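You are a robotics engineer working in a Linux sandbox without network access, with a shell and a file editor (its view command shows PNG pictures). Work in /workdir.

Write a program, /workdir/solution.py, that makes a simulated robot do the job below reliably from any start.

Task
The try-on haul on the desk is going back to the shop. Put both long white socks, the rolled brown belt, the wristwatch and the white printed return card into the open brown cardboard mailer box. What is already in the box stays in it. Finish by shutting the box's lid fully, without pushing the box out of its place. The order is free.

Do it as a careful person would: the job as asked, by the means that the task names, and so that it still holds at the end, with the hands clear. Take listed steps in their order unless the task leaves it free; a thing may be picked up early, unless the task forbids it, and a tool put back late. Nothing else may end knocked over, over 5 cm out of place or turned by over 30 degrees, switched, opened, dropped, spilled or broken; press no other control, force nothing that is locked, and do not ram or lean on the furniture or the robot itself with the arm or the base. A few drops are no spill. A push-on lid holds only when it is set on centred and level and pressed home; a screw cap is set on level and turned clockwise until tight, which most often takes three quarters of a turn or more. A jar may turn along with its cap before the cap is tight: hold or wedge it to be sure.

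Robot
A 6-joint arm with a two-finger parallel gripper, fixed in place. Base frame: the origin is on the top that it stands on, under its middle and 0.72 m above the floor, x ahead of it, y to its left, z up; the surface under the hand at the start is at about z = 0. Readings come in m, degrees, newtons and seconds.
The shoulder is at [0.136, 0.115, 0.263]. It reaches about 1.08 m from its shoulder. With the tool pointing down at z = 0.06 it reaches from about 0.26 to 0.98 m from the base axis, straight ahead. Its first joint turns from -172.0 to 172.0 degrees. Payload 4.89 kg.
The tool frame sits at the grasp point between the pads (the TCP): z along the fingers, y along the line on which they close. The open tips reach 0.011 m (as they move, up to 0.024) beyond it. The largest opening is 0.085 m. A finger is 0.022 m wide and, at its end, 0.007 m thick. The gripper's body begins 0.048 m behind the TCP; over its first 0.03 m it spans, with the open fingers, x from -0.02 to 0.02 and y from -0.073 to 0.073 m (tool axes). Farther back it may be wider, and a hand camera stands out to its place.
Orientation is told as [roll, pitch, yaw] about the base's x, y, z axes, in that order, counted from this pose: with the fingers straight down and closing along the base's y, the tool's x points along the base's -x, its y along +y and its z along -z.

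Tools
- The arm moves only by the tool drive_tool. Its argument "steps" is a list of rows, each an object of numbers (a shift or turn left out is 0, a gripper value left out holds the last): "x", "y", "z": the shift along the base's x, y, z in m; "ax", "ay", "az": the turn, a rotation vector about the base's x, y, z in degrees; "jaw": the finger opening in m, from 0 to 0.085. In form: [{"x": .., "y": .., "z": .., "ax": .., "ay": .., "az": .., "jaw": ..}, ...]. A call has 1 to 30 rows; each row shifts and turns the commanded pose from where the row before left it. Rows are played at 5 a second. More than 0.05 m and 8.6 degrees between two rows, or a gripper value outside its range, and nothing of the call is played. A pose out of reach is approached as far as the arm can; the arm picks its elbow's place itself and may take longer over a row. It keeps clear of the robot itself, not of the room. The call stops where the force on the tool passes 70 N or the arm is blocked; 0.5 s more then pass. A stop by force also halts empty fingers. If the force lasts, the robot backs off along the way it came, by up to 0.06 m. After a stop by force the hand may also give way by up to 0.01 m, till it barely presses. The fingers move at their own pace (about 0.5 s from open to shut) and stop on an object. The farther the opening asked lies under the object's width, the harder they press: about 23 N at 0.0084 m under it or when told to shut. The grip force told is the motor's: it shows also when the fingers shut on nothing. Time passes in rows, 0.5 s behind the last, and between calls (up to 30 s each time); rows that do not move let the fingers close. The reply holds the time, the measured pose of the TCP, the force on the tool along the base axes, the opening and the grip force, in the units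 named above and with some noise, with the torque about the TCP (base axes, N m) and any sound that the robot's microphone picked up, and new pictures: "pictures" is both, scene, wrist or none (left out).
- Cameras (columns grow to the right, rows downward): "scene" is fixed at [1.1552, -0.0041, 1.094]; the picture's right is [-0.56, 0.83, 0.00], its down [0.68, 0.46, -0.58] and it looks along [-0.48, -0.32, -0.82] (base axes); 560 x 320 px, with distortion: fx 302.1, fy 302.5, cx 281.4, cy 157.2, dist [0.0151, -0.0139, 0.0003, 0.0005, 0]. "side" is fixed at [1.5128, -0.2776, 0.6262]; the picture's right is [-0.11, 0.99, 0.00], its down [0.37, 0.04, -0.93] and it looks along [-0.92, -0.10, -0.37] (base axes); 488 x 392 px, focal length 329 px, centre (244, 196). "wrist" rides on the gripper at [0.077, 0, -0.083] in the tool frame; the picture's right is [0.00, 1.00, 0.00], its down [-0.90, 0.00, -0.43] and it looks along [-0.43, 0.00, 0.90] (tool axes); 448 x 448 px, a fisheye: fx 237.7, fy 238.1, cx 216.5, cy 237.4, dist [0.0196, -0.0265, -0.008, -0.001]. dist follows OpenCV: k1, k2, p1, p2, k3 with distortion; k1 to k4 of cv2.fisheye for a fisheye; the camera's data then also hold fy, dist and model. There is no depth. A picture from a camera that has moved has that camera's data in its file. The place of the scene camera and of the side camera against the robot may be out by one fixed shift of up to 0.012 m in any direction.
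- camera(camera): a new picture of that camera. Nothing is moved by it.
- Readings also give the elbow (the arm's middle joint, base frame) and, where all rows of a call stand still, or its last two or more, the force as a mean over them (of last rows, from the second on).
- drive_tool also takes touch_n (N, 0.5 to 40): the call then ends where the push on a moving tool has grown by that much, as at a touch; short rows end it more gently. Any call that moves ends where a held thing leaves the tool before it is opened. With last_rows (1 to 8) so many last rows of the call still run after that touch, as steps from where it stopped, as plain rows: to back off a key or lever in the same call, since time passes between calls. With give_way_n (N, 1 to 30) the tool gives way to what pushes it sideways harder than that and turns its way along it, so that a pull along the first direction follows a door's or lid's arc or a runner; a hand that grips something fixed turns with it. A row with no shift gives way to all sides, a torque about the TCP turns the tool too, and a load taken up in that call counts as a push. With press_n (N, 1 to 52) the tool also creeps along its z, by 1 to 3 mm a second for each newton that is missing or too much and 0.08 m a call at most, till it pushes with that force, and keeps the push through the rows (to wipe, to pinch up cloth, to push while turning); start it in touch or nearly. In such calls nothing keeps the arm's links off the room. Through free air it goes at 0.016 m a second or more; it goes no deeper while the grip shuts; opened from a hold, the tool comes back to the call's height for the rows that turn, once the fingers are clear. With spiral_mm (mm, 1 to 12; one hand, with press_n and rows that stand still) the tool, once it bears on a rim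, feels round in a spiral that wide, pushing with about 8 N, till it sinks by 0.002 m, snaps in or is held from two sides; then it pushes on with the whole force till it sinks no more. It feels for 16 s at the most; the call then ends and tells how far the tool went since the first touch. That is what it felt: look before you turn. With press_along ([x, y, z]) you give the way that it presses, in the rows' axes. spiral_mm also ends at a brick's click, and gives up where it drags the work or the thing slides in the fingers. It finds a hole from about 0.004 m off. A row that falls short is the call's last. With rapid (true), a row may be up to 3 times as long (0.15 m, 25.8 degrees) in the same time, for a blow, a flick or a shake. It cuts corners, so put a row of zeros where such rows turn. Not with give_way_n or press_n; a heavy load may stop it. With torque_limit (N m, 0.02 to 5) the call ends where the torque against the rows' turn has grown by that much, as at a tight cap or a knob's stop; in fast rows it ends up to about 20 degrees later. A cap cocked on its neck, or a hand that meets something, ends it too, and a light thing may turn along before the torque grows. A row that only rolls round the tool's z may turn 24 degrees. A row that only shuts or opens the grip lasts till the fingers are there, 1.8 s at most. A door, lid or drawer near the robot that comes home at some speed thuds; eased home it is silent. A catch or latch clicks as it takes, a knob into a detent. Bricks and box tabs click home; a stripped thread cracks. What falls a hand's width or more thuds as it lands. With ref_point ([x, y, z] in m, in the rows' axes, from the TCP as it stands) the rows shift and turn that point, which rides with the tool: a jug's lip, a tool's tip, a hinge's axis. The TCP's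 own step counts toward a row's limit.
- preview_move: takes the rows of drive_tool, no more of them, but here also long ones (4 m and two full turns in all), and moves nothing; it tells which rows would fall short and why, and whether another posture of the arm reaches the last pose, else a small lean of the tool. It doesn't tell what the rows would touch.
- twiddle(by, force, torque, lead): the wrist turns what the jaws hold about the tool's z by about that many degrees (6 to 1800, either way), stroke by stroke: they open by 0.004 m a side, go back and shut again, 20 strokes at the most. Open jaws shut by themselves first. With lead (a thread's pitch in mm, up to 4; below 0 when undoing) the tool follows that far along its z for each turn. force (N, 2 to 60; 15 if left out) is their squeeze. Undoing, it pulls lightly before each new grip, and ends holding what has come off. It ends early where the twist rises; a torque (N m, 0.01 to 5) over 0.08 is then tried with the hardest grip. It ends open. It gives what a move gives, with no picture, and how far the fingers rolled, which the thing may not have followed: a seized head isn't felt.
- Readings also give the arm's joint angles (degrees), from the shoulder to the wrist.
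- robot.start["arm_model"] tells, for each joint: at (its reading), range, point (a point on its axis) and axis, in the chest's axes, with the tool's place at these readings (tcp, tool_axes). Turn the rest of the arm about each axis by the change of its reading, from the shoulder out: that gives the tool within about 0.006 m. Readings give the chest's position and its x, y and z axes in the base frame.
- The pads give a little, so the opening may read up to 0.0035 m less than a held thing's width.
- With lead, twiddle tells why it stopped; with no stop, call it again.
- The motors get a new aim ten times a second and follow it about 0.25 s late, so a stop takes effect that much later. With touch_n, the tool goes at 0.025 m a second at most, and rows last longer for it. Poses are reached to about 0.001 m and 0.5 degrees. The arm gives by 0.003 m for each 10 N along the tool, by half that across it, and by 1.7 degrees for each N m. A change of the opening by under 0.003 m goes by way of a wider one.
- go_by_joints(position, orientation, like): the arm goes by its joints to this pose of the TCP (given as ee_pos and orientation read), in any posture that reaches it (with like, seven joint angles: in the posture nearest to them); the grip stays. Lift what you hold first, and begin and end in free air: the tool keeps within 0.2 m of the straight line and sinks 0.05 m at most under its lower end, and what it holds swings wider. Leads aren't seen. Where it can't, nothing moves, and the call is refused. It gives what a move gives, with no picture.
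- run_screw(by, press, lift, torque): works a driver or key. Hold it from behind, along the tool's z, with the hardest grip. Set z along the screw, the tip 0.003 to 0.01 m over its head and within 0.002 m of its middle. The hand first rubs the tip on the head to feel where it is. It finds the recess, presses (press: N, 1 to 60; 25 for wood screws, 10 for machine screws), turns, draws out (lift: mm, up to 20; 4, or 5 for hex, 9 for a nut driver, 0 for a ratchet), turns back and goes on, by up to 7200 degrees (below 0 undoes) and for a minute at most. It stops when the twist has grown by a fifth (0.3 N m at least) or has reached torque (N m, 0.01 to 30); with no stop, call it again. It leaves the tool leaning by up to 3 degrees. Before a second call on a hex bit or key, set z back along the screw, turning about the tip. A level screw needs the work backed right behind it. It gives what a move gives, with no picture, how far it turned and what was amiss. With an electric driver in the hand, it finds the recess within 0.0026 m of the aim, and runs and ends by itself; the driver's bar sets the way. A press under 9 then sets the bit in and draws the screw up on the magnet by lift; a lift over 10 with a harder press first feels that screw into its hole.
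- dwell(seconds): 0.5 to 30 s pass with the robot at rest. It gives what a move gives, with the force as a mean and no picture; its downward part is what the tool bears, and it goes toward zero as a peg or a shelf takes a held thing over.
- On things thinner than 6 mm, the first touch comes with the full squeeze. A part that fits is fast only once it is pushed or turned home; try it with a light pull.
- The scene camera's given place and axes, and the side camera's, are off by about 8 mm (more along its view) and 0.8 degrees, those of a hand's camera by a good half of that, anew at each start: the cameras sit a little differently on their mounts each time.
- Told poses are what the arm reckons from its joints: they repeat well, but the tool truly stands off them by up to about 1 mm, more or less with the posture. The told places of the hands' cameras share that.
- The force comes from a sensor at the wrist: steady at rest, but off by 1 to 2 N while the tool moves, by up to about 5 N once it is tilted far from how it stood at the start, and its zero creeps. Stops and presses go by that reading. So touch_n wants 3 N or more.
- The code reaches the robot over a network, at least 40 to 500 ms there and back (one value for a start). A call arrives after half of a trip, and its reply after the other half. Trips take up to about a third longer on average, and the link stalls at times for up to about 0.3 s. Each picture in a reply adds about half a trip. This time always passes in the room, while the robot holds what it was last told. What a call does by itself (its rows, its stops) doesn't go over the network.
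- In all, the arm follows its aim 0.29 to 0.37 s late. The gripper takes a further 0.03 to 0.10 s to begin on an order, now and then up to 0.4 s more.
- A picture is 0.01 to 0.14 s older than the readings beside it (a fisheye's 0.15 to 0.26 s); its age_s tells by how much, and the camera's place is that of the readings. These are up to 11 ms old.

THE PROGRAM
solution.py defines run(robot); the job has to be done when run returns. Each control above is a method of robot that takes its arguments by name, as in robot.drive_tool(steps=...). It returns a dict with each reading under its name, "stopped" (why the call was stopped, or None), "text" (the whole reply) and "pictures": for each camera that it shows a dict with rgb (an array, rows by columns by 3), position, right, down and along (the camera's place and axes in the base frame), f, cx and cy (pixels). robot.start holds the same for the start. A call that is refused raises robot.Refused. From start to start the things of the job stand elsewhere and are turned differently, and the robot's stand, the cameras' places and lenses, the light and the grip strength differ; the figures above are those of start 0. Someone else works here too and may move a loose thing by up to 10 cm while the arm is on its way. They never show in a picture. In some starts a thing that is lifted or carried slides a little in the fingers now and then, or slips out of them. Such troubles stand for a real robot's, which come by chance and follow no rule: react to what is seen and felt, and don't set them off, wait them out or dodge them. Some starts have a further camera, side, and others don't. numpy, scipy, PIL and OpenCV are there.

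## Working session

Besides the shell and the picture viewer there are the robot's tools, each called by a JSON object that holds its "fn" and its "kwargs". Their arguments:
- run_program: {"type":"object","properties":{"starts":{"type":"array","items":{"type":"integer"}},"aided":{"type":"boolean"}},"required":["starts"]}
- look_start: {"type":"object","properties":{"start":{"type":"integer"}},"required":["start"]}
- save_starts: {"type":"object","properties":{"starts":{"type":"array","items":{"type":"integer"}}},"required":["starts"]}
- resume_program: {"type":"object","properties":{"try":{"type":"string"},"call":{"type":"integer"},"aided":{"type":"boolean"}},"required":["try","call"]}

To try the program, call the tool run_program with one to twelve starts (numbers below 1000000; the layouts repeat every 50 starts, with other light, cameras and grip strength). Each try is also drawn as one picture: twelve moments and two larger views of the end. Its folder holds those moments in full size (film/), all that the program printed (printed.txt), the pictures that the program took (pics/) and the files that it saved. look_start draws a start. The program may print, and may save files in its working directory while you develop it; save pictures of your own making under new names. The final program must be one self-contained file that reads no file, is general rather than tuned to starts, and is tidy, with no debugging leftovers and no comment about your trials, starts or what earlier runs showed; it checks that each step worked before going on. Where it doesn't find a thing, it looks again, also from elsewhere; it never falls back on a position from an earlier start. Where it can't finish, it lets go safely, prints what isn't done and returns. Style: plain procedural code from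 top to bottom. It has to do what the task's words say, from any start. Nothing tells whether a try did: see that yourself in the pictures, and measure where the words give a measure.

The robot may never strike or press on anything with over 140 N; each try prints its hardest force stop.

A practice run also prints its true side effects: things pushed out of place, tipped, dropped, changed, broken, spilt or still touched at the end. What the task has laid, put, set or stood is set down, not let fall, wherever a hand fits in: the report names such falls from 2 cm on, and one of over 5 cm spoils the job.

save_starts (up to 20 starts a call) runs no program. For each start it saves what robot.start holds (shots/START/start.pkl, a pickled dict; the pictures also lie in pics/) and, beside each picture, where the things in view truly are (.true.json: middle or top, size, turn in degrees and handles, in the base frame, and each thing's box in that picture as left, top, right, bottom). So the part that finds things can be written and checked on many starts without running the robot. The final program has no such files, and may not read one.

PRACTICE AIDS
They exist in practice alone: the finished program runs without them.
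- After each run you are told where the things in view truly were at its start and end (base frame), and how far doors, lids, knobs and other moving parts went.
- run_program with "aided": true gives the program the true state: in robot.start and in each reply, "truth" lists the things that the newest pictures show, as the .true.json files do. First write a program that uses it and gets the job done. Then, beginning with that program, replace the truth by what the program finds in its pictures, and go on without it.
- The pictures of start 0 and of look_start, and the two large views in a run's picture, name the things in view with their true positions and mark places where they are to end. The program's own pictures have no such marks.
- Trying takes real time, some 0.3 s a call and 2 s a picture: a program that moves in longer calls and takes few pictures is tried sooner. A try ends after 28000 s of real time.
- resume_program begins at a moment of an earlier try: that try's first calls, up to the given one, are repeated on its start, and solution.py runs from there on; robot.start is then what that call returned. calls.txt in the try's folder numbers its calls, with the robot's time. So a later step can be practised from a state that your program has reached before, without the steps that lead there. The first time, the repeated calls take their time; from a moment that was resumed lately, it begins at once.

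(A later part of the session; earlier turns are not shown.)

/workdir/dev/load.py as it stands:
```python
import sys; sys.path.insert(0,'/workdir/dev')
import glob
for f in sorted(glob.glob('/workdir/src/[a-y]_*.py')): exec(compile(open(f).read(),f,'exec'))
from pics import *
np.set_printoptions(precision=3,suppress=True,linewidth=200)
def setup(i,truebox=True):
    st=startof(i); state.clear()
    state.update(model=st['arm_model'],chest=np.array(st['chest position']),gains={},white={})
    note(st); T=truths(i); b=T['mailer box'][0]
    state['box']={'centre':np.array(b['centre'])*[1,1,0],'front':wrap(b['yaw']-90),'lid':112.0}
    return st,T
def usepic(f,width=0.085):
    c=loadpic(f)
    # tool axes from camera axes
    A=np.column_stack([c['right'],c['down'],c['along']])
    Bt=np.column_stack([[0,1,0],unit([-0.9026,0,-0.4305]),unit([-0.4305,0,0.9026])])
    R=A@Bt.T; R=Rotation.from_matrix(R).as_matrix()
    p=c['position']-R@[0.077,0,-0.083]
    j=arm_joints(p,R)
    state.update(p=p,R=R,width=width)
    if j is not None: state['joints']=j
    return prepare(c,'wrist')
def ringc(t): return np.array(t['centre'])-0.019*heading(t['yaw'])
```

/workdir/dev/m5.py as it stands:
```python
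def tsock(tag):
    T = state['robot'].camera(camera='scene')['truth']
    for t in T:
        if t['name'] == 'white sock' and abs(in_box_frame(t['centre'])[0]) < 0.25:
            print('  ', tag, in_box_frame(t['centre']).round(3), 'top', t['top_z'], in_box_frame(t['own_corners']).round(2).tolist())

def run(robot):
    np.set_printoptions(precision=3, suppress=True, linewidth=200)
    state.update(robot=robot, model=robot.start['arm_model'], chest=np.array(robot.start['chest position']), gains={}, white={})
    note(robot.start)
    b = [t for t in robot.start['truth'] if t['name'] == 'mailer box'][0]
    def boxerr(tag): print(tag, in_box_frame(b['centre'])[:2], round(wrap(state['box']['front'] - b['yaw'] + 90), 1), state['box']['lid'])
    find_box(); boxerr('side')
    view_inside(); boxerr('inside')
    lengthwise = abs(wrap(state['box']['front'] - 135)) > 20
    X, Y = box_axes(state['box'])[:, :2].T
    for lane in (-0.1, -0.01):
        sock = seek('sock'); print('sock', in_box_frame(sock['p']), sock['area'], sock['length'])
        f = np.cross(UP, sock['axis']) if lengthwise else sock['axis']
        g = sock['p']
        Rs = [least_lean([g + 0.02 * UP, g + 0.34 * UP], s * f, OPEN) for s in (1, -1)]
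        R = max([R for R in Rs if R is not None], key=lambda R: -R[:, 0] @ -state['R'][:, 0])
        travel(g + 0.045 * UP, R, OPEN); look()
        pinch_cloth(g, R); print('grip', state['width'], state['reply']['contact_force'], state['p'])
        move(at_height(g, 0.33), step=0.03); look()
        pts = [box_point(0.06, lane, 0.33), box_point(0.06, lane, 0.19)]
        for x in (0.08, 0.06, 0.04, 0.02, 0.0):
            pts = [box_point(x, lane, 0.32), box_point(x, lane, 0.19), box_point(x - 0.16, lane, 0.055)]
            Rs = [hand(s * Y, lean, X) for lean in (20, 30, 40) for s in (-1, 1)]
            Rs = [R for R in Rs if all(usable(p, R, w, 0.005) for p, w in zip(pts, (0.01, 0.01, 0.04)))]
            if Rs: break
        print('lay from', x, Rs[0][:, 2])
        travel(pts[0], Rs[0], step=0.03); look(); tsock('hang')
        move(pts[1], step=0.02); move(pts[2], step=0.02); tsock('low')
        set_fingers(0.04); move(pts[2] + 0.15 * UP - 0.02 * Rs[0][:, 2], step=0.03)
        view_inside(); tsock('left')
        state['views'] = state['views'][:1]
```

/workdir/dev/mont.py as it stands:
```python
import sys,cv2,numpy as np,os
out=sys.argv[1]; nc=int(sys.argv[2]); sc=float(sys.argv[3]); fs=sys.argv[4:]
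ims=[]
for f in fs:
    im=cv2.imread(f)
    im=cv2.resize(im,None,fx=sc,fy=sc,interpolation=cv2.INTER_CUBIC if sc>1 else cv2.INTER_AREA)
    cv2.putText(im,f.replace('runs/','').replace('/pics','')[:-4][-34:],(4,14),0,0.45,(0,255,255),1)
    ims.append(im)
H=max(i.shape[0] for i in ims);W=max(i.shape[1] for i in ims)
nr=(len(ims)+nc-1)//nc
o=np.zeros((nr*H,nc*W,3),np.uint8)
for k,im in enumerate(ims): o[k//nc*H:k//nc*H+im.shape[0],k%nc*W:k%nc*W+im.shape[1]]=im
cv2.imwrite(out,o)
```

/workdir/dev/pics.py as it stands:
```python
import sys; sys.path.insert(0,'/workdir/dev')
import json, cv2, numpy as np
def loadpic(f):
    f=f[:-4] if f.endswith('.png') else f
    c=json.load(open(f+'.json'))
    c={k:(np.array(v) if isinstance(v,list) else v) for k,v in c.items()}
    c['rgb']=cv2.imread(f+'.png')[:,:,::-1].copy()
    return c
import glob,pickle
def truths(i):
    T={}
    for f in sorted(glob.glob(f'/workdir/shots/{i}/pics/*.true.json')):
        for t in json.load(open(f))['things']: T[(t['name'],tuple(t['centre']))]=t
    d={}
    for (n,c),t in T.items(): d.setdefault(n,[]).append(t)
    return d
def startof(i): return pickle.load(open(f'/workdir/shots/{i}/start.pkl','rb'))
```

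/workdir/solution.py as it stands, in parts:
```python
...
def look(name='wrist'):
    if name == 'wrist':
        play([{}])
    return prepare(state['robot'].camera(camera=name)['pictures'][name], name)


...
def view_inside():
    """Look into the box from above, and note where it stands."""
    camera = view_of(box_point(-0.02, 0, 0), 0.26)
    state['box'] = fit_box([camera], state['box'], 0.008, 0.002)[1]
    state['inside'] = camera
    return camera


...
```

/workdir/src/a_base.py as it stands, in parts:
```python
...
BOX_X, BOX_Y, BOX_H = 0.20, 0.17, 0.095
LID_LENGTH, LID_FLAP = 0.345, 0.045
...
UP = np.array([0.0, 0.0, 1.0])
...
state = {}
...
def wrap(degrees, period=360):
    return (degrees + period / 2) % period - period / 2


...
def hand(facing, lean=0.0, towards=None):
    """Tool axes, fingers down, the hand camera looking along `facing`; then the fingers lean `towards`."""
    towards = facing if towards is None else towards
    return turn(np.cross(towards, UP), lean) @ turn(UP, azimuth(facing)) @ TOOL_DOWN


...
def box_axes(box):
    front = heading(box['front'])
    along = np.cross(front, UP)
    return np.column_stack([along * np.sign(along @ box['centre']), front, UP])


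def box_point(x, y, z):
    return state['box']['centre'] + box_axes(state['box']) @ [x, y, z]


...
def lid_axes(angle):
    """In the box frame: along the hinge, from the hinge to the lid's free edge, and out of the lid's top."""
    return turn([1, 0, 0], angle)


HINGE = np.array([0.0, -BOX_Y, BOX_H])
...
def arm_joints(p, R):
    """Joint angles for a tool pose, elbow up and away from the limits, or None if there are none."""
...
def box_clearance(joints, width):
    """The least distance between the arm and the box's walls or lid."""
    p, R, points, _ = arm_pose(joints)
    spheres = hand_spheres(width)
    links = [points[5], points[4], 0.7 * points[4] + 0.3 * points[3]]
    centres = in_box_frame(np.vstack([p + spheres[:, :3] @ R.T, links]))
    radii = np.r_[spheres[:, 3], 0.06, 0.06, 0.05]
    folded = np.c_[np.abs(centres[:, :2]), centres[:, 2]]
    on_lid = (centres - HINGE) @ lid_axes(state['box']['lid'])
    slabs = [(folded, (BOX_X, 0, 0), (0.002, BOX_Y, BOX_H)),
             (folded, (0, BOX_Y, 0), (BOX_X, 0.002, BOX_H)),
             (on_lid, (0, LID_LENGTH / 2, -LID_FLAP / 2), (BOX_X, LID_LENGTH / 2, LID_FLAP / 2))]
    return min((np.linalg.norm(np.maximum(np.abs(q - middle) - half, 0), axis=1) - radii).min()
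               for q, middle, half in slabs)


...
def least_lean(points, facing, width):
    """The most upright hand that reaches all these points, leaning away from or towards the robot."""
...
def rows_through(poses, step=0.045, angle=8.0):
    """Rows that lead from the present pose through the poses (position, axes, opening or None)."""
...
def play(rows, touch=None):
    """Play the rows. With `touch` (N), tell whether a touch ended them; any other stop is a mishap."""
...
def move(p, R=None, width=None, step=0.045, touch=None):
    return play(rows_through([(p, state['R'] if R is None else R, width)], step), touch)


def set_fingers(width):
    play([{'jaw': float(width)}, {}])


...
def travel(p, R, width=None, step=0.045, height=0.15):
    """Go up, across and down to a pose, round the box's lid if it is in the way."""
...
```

```bash
cd /workdir; cat > dev/t.py <<'E'
from load import *
for i in (2,3):
    st,T=setup(i)
    B=box_axes(state['box']); X,Y=B[:,0],B[:,1]
    for lane in (-0.1,-0.01):
      for s in (1,-1):
        for lean in (20,30,45):
            R=hand(s*Y,lean,X); out=[]
            for p in (box_point(0.03,lane,0.3),box_point(0.03,lane,0.19),box_point(-0.06,lane,0.055),box_point(-0.12,lane,0.055)):
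                j=arm_joints(p,R); out.append('None' if j is None else '%.3f(%d)'%(box_clearance(j,0.03),j[6]))
            print(i,lane,s,lean,*out)
E
cd dev; python3 t.py; cd ..; ls runs/007_start2/pics; python3 dev/mont.py dev/a.png 4 0.85 $(ls runs/007_start2/pics/*_wrist.png | tail -3) $(ls runs/007_start2/film/* | tail -1) $(ls runs/007_start3/pics/*_wrist.png | tail -3) $(ls runs/007_start3/film/* | tail -1)
```

```text
2 -0.1 1 20 None None -0.026(-128) -0.026(-130)
2 -0.1 1 30 None None -0.026(-127) -0.026(-130)
2 -0.1 1 45 0.016(-120) -0.025(-120) -0.021(-124) -0.021(-127)
2 -0.1 -1 20 None None 0.004(51) -0.000(49)
2 -0.1 -1 30 None None 0.001(52) -0.014(49)
2 -0.1 -1 45 0.066(59) 0.035(59) -0.006(55) -0.012(52)
2 -0.01 1 20 None None 0.016(-123) -0.000(-125)
2 -0.01 1 30 0.105(-119) 0.064(-119) 0.013(-122) -0.014(-125)
2 -0.01 1 45 0.100(-116) 0.059(-116) 0.008(-119) -0.012(-122)
2 -0.01 -1 20 None None 0.044(56) -0.000(54)
2 -0.01 -1 30 0.132(60) 0.092(60) 0.031(57) -0.014(54)
2 -0.01 -1 45 0.122(63) 0.086(63) 0.020(60) -0.012(57)
3 -0.1 1 20 None None -0.026(-130) -0.026(-133)
3 -0.1 1 30 0.022(-126) -0.019(-126) -0.026(-130) -0.026(-133)
3 -0.1 1 45 0.017(-123) -0.025(-123) -0.021(-127) -0.021(-130)
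3 -0.1 -1 20 None None 0.004(49) -0.000(46)
3 -0.1 -1 30 0.073(53) 0.034(53) 0.001(49) -0.014(46)
3 -0.1 -1 45 0.075(56) 0.036(56) -0.006(52) -0.012(49)
3 -0.01 1 20 0.108(-122) 0.067(-122) 0.016(-126) -0.000(-128)
3 -0.01 1 30 0.105(-121) 0.064(-121) 0.013(-125) -0.014(-128)
3 -0.01 1 45 0.100(-118) 0.059(-118) 0.008(-122) -0.012(-125)
3 -0.01 -1 20 0.147(57) 0.106(57) 0.044(53) -0.000(51)
3 -0.01 -1 30 0.139(58) 0.099(58) 0.031(54) -0.014(51)
3 -0.01 -1 45 0.130(61) 0.094(61) 0.020(57) -0.012(54)
000_scene.json
000_scene.png
000_side.json
000_side.png
000_wrist.json
000_wrist.png
004_wrist.json
004_wrist.png
007_wrist.json
007_wrist.png
011_wrist.json
011_wrist.png
014_wrist.json
014_wrist.png
021_wrist.json
021_wrist.png
```

View /workdir/dev/a.png

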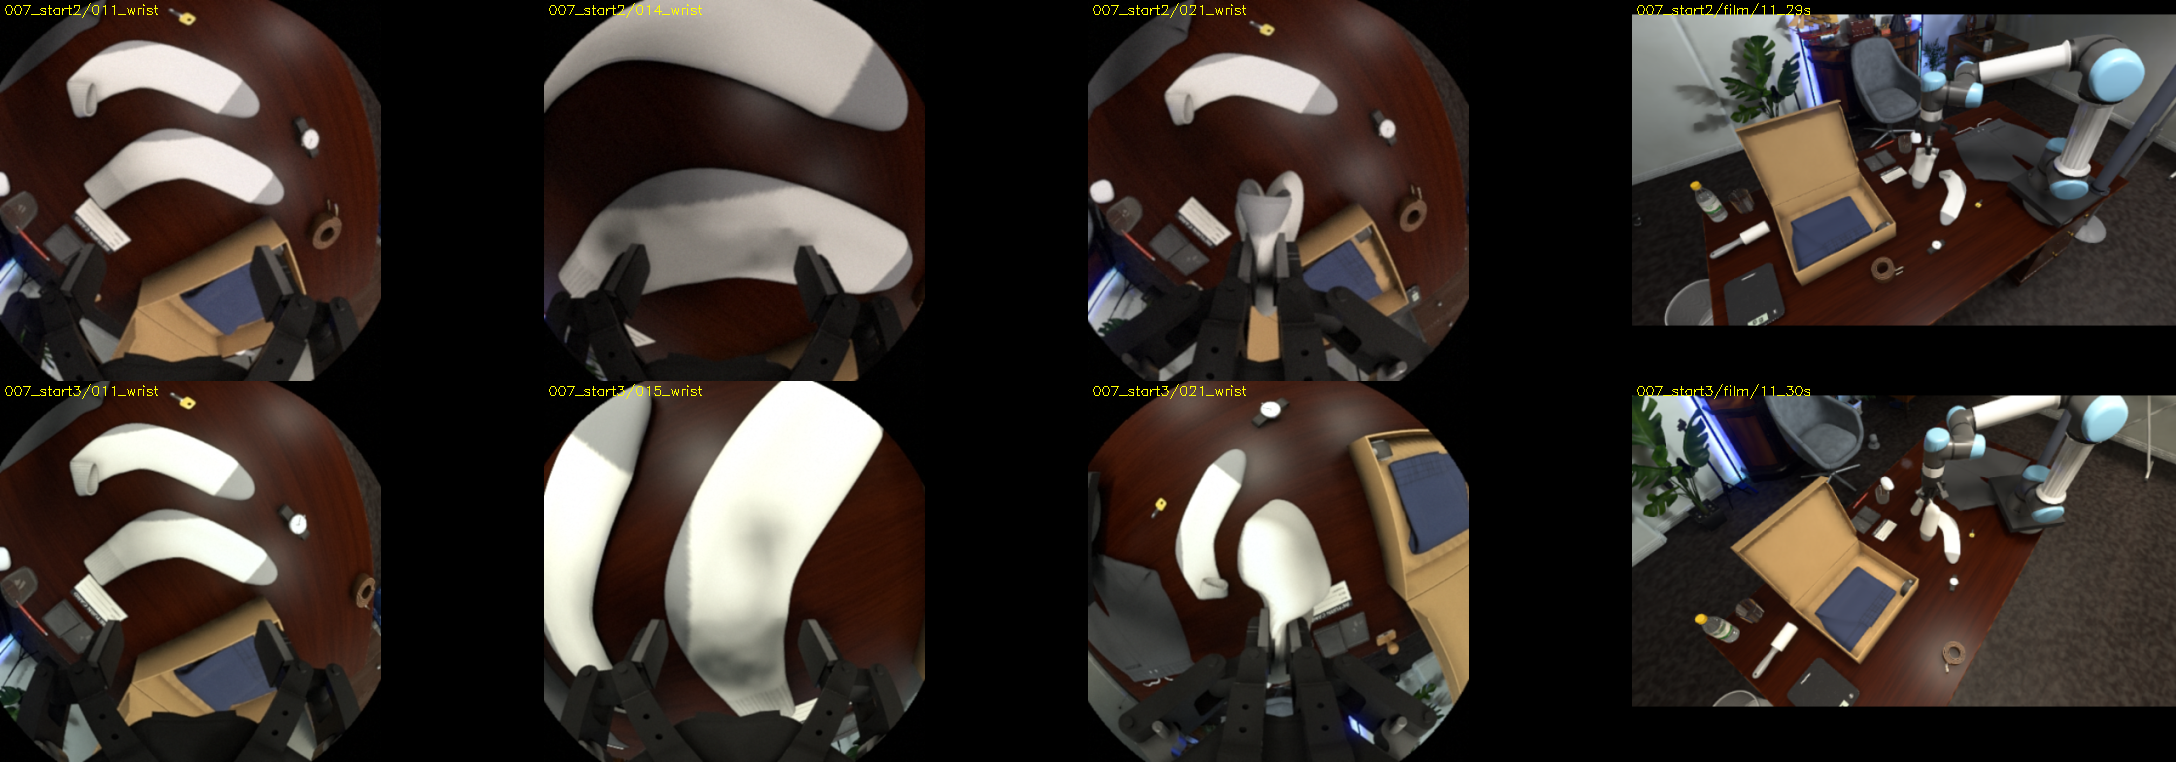

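```bash
cd /workdir; python3 - <<'E'
p='/workdir/src/a_base.py'; s=open(p).read()
s=s.replace("""    on_lid = (centres - HINGE) @ lid_axes(state['box']['lid'])
    slabs = [(folded, (BOX_X, 0, 0), (0.002, BOX_Y, BOX_H)),
             (folded, (0, BOX_Y, 0), (BOX_X, 0.002, BOX_H)),
             (on_lid, (0, LID_LENGTH / 2, -LID_FLAP / 2), (BOX_X, LID_LENGTH / 2, LID_FLAP / 2))]
""","""    on_lid = (np.c_[folded[:, 0], centres[:, 1:]] - HINGE) @ lid_axes(state['box']['lid'])
    slabs = [(folded, (BOX_X, 0, 0), (0.002, BOX_Y, BOX_H)),
             (folded, (0, BOX_Y, 0), (BOX_X, 0.002, BOX_H)),
             (on_lid, (0, LID_LENGTH / 2, 0), (BOX_X, LID_LENGTH / 2, 0.002)),
             (on_lid, (0, LID_LENGTH, -LID_FLAP / 2), (BOX_X, 0.002, LID_FLAP / 2)),
             (on_lid, (BOX_X, LID_LENGTH / 2, -LID_FLAP / 2), (0.005, LID_LENGTH / 2, LID_FLAP / 2))]
""")
open(p,'w').write(s)
p='/workdir/dev/m5.py'; s=open(p).read()
s=s.replace("lengthwise = abs(wrap(state['box']['front'] - 135)) > 20","lengthwise = True")
a=s.index("        pts = [box_point(0.06, lane, 0.33)"); b=s.index("        view_inside(); tsock('left')")
s=s[:a]+"""        for x in (0.08, 0.06, 0.04, 0.02, 0.0):
            pts = [box_point(x, lane, 0.33), box_point(x, lane, 0.21), box_point(x - 0.09, lane, 0.1), box_point(x - 0.17, lane, 0.055)]
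            Rs = [least_lean([p], -Y, w) for p, w in zip(pts, (0.01, 0.01, 0.01, 0.04))]
            if all(R is not None for R in Rs): break
        print('lay from', x, [round(np.degrees(np.arccos(-R[2, 2]))) for R in Rs])
        travel(pts[0], Rs[0], step=0.03); look(); tsock('hang')
        play(rows_through([(p, R, None) for p, R in zip(pts[1:], Rs[1:])], 0.02)); tsock('low')
        set_fingers(0.04); move(pts[3] + 0.15 * UP, step=0.03)
"""+s[b:]
open(p,'w').write(s)
E
cat > dev/t.py <<'E'
from load import *
for i in (2,3,4):
    st,T=setup(i)
    B=box_axes(state['box']); X,Y=B[:,0],B[:,1]
    for lane in (-0.1,-0.01):
        for x in (0.1,0.08, 0.06, 0.04, 0.02, 0.0):
            pts = [box_point(x, lane, 0.33), box_point(x, lane, 0.21), box_point(x - 0.09, lane, 0.1), box_point(x - 0.17, lane, 0.055)]
            Rs = [least_lean([p], -Y, w) for p, w in zip(pts, (0.01, 0.01, 0.01, 0.04))]
            print(i,lane,x,[None if R is None else round(np.degrees(np.arccos(-R[2, 2]))) for R in Rs])
            if all(R is not None for R in Rs): break
E
cd dev; python3 t.py; cd ..; cat src/[a-e]_*.py dev/m5.py > solution.py
```

```text
2 -0.1 0.1 [None, None, 24, 8]
2 -0.1 0.08 [None, 48, 24, 0]
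2 -0.1 0.06 [48, 40, 16, 0]
2 -0.01 0.1 [48, 40, 16, 0]
3 -0.1 0.1 [48, 48, 16, 8]
3 -0.01 0.1 [40, 32, 8, 0]
4 -0.1 0.1 [24, 16, 0, 0]
4 -0.01 0.1 [16, 8, 0, 0]
```

{"fn": "run_program", "kwargs": {"starts": [2], "aided": true}}

```text
start 2: the program ran to its end; ended at 93 s after 52 calls; force stops 0; side effects: none; picture: runs/008_start2/film.png
truly, at the start (base frame, m): white sock middle [0.327, 0.512, 0.008], its own corners (two of the hem, then the upper outer ends) [[0.194, 0.655, 0.01], [0.296, 0.44, 0.009], [0.502, 0.416, 0.01], [0.502, 0.478, 0.011]], the middle of its top edge [0.316, 0.537, 0.006], 100% lying open; mailer box middle [0.4, 0.88, 0.048], turned -90.0 degrees; white sock middle [0.29, 0.34, 0.01], its own corners (two of the hem, then the upper outer ends) [[0.164, 0.48, 0.01], [0.266, 0.265, 0.009], [0.363, 0.285, 0.032], [0.399, 0.328, 0.026]], the middle of its top edge [0.286, 0.362, 0.006], 96% lying open; rolled belt middle [0.112, 0.786, 0.019], turned -123.0 degrees; wristwatch middle [0.097, 0.57, 0.014], turned 94.0 degrees; return card middle [0.555, 0.51, 0.0], its own corners [[0.514, 0.571, 0.0], [0.52, 0.444, 0.0], [0.596, 0.448, 0.0], [0.59, 0.575, 0.0]], 100% lying open; mailer lid middle [0.639, 0.88, 0.276], turned to 112.0 degrees (shut 0.0, open 112.0)
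truly, at the end (base frame, m): white sock middle [0.522, 0.827, 0.032], its own corners (two of the hem, then the upper outer ends) [[0.547, 0.923, 0.014], [0.46, 0.734, 0.046], [0.525, 0.897, 0.009], [0.558, 0.87, 0.006]], the middle of its top edge [0.544, 0.777, 0.025], 49% lying open; mailer box middle [0.4, 0.88, 0.048], turned -90.0 degrees; white sock middle [0.423, 0.846, 0.036], its own corners (two of the hem, then the upper outer ends) [[0.414, 0.933, 0.041], [0.367, 0.78, 0.022], [0.447, 0.93, 0.025], [0.478, 0.902, 0.036]], the middle of its top edge [0.449, 0.775, 0.045], 57% lying open; rolled belt middle [0.112, 0.786, 0.019], turned -123.0 degrees; wristwatch middle [0.097, 0.57, 0.014], turned 94.0 degrees; return card middle [0.555, 0.51, 0.0], its own corners [[0.514, 0.571, 0.0], [0.52, 0.444, 0.0], [0.596, 0.448, 0.0], [0.59, 0.575, 0.0]], 100% lying open; mailer lid middle [0.639, 0.88, 0.276], turned to 112.0 degrees (shut 0.0, open 112.0); navy shorts middle [0.403, 0.89, 0.014], its own corners (two of the hem, then the upper outer ends) [[0.303, 1.073, 0.006], [0.303, 1.064, 0.011], [0.287, 0.946, 0.018], [0.294, 0.953, 0.021]], the middle of its top edge [0.288, 0.755, 0.016], 30% lying open; tape measure middle [0.26, 0.72, 0.037], turned -90.0 degrees
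truly, parts that move: mailer lid turns from 0 (shut) to 112 (open) degrees: 112 at the start, 112 to 112 on the way, 112 at the end; parcel scale tare button slides from 0 (shut) to 2 (open) mm: -0 at the start, -0 to -0 on the way, -0 at the end
side [0.001 0.007] -1.0 115.25
inside [ 0.01  -0.002] -0.5 115.25
sock [-0.397  0.074  0.   ] 0.032301 0.4181383679750839
grip 0.0087 [0.9, -0.9, 7.6] [0.321 0.474 0.03 ]
lay from 0.06 [48, 40, 16, 0]
   hang [ 0.081 -0.135  0.254] top 0.342 [[0.11, -0.18, 0.16], [0.07, -0.06, 0.32], [0.06, -0.14, 0.16], [0.03, -0.17, 0.18]]
   low [-0.047 -0.124  0.031] top 0.062 [[0.05, -0.15, 0.02], [-0.11, -0.06, 0.06], [0.02, -0.13, 0.01], [0.0, -0.16, 0.01]]
   left [-0.042 -0.125  0.032] top 0.061 [[0.05, -0.15, 0.01], [-0.13, -0.06, 0.05], [0.03, -0.13, 0.01], [0.0, -0.16, 0.01]]
sock [-0.547  0.127  0.   ] 0.029907 0.36701061996279827
grip 0.0087 [1.3, -0.8, 9.2] [0.267 0.325 0.03 ]
lay from 0.08 [40, 32, 8, 0]
   hang [-0.042 -0.125  0.032] top 0.061 [[0.05, -0.15, 0.01], [-0.13, -0.06, 0.05], [0.03, -0.13, 0.01], [0.0, -0.16, 0.01]]
   hang [ 0.1   -0.039  0.248] top 0.338 [[0.15, -0.07, 0.18], [0.08, 0.01, 0.28], [0.08, -0.05, 0.13], [0.03, -0.07, 0.16]]
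   low [-0.043 -0.125  0.031] top 0.059 [[0.05, -0.15, 0.01], [-0.14, -0.06, 0.04], [0.03, -0.13, 0.01], [0.0, -0.16, 0.01]]
   low [-0.028 -0.027  0.036] top 0.062 [[0.05, -0.02, 0.04], [-0.09, 0.03, 0.02], [0.06, -0.05, 0.03], [0.03, -0.08, 0.04]]
   left [-0.042 -0.125  0.032] top 0.061 [[0.05, -0.15, 0.01], [-0.14, -0.06, 0.05], [0.03, -0.13, 0.01], [0.0, -0.16, 0.01]]
   left [-0.024 -0.026  0.036] top 0.063 [[0.06, -0.02, 0.04], [-0.09, 0.03, 0.02], [0.06, -0.05, 0.02], [0.03, -0.08, 0.04]]
```

```bash
cd /workdir; python3 dev/mont.py dev/a.png 3 0.9 $(ls runs/008_start2/pics/*_wrist.png | sed -n '8p;13p;14p')
```

```text
(no output)
```

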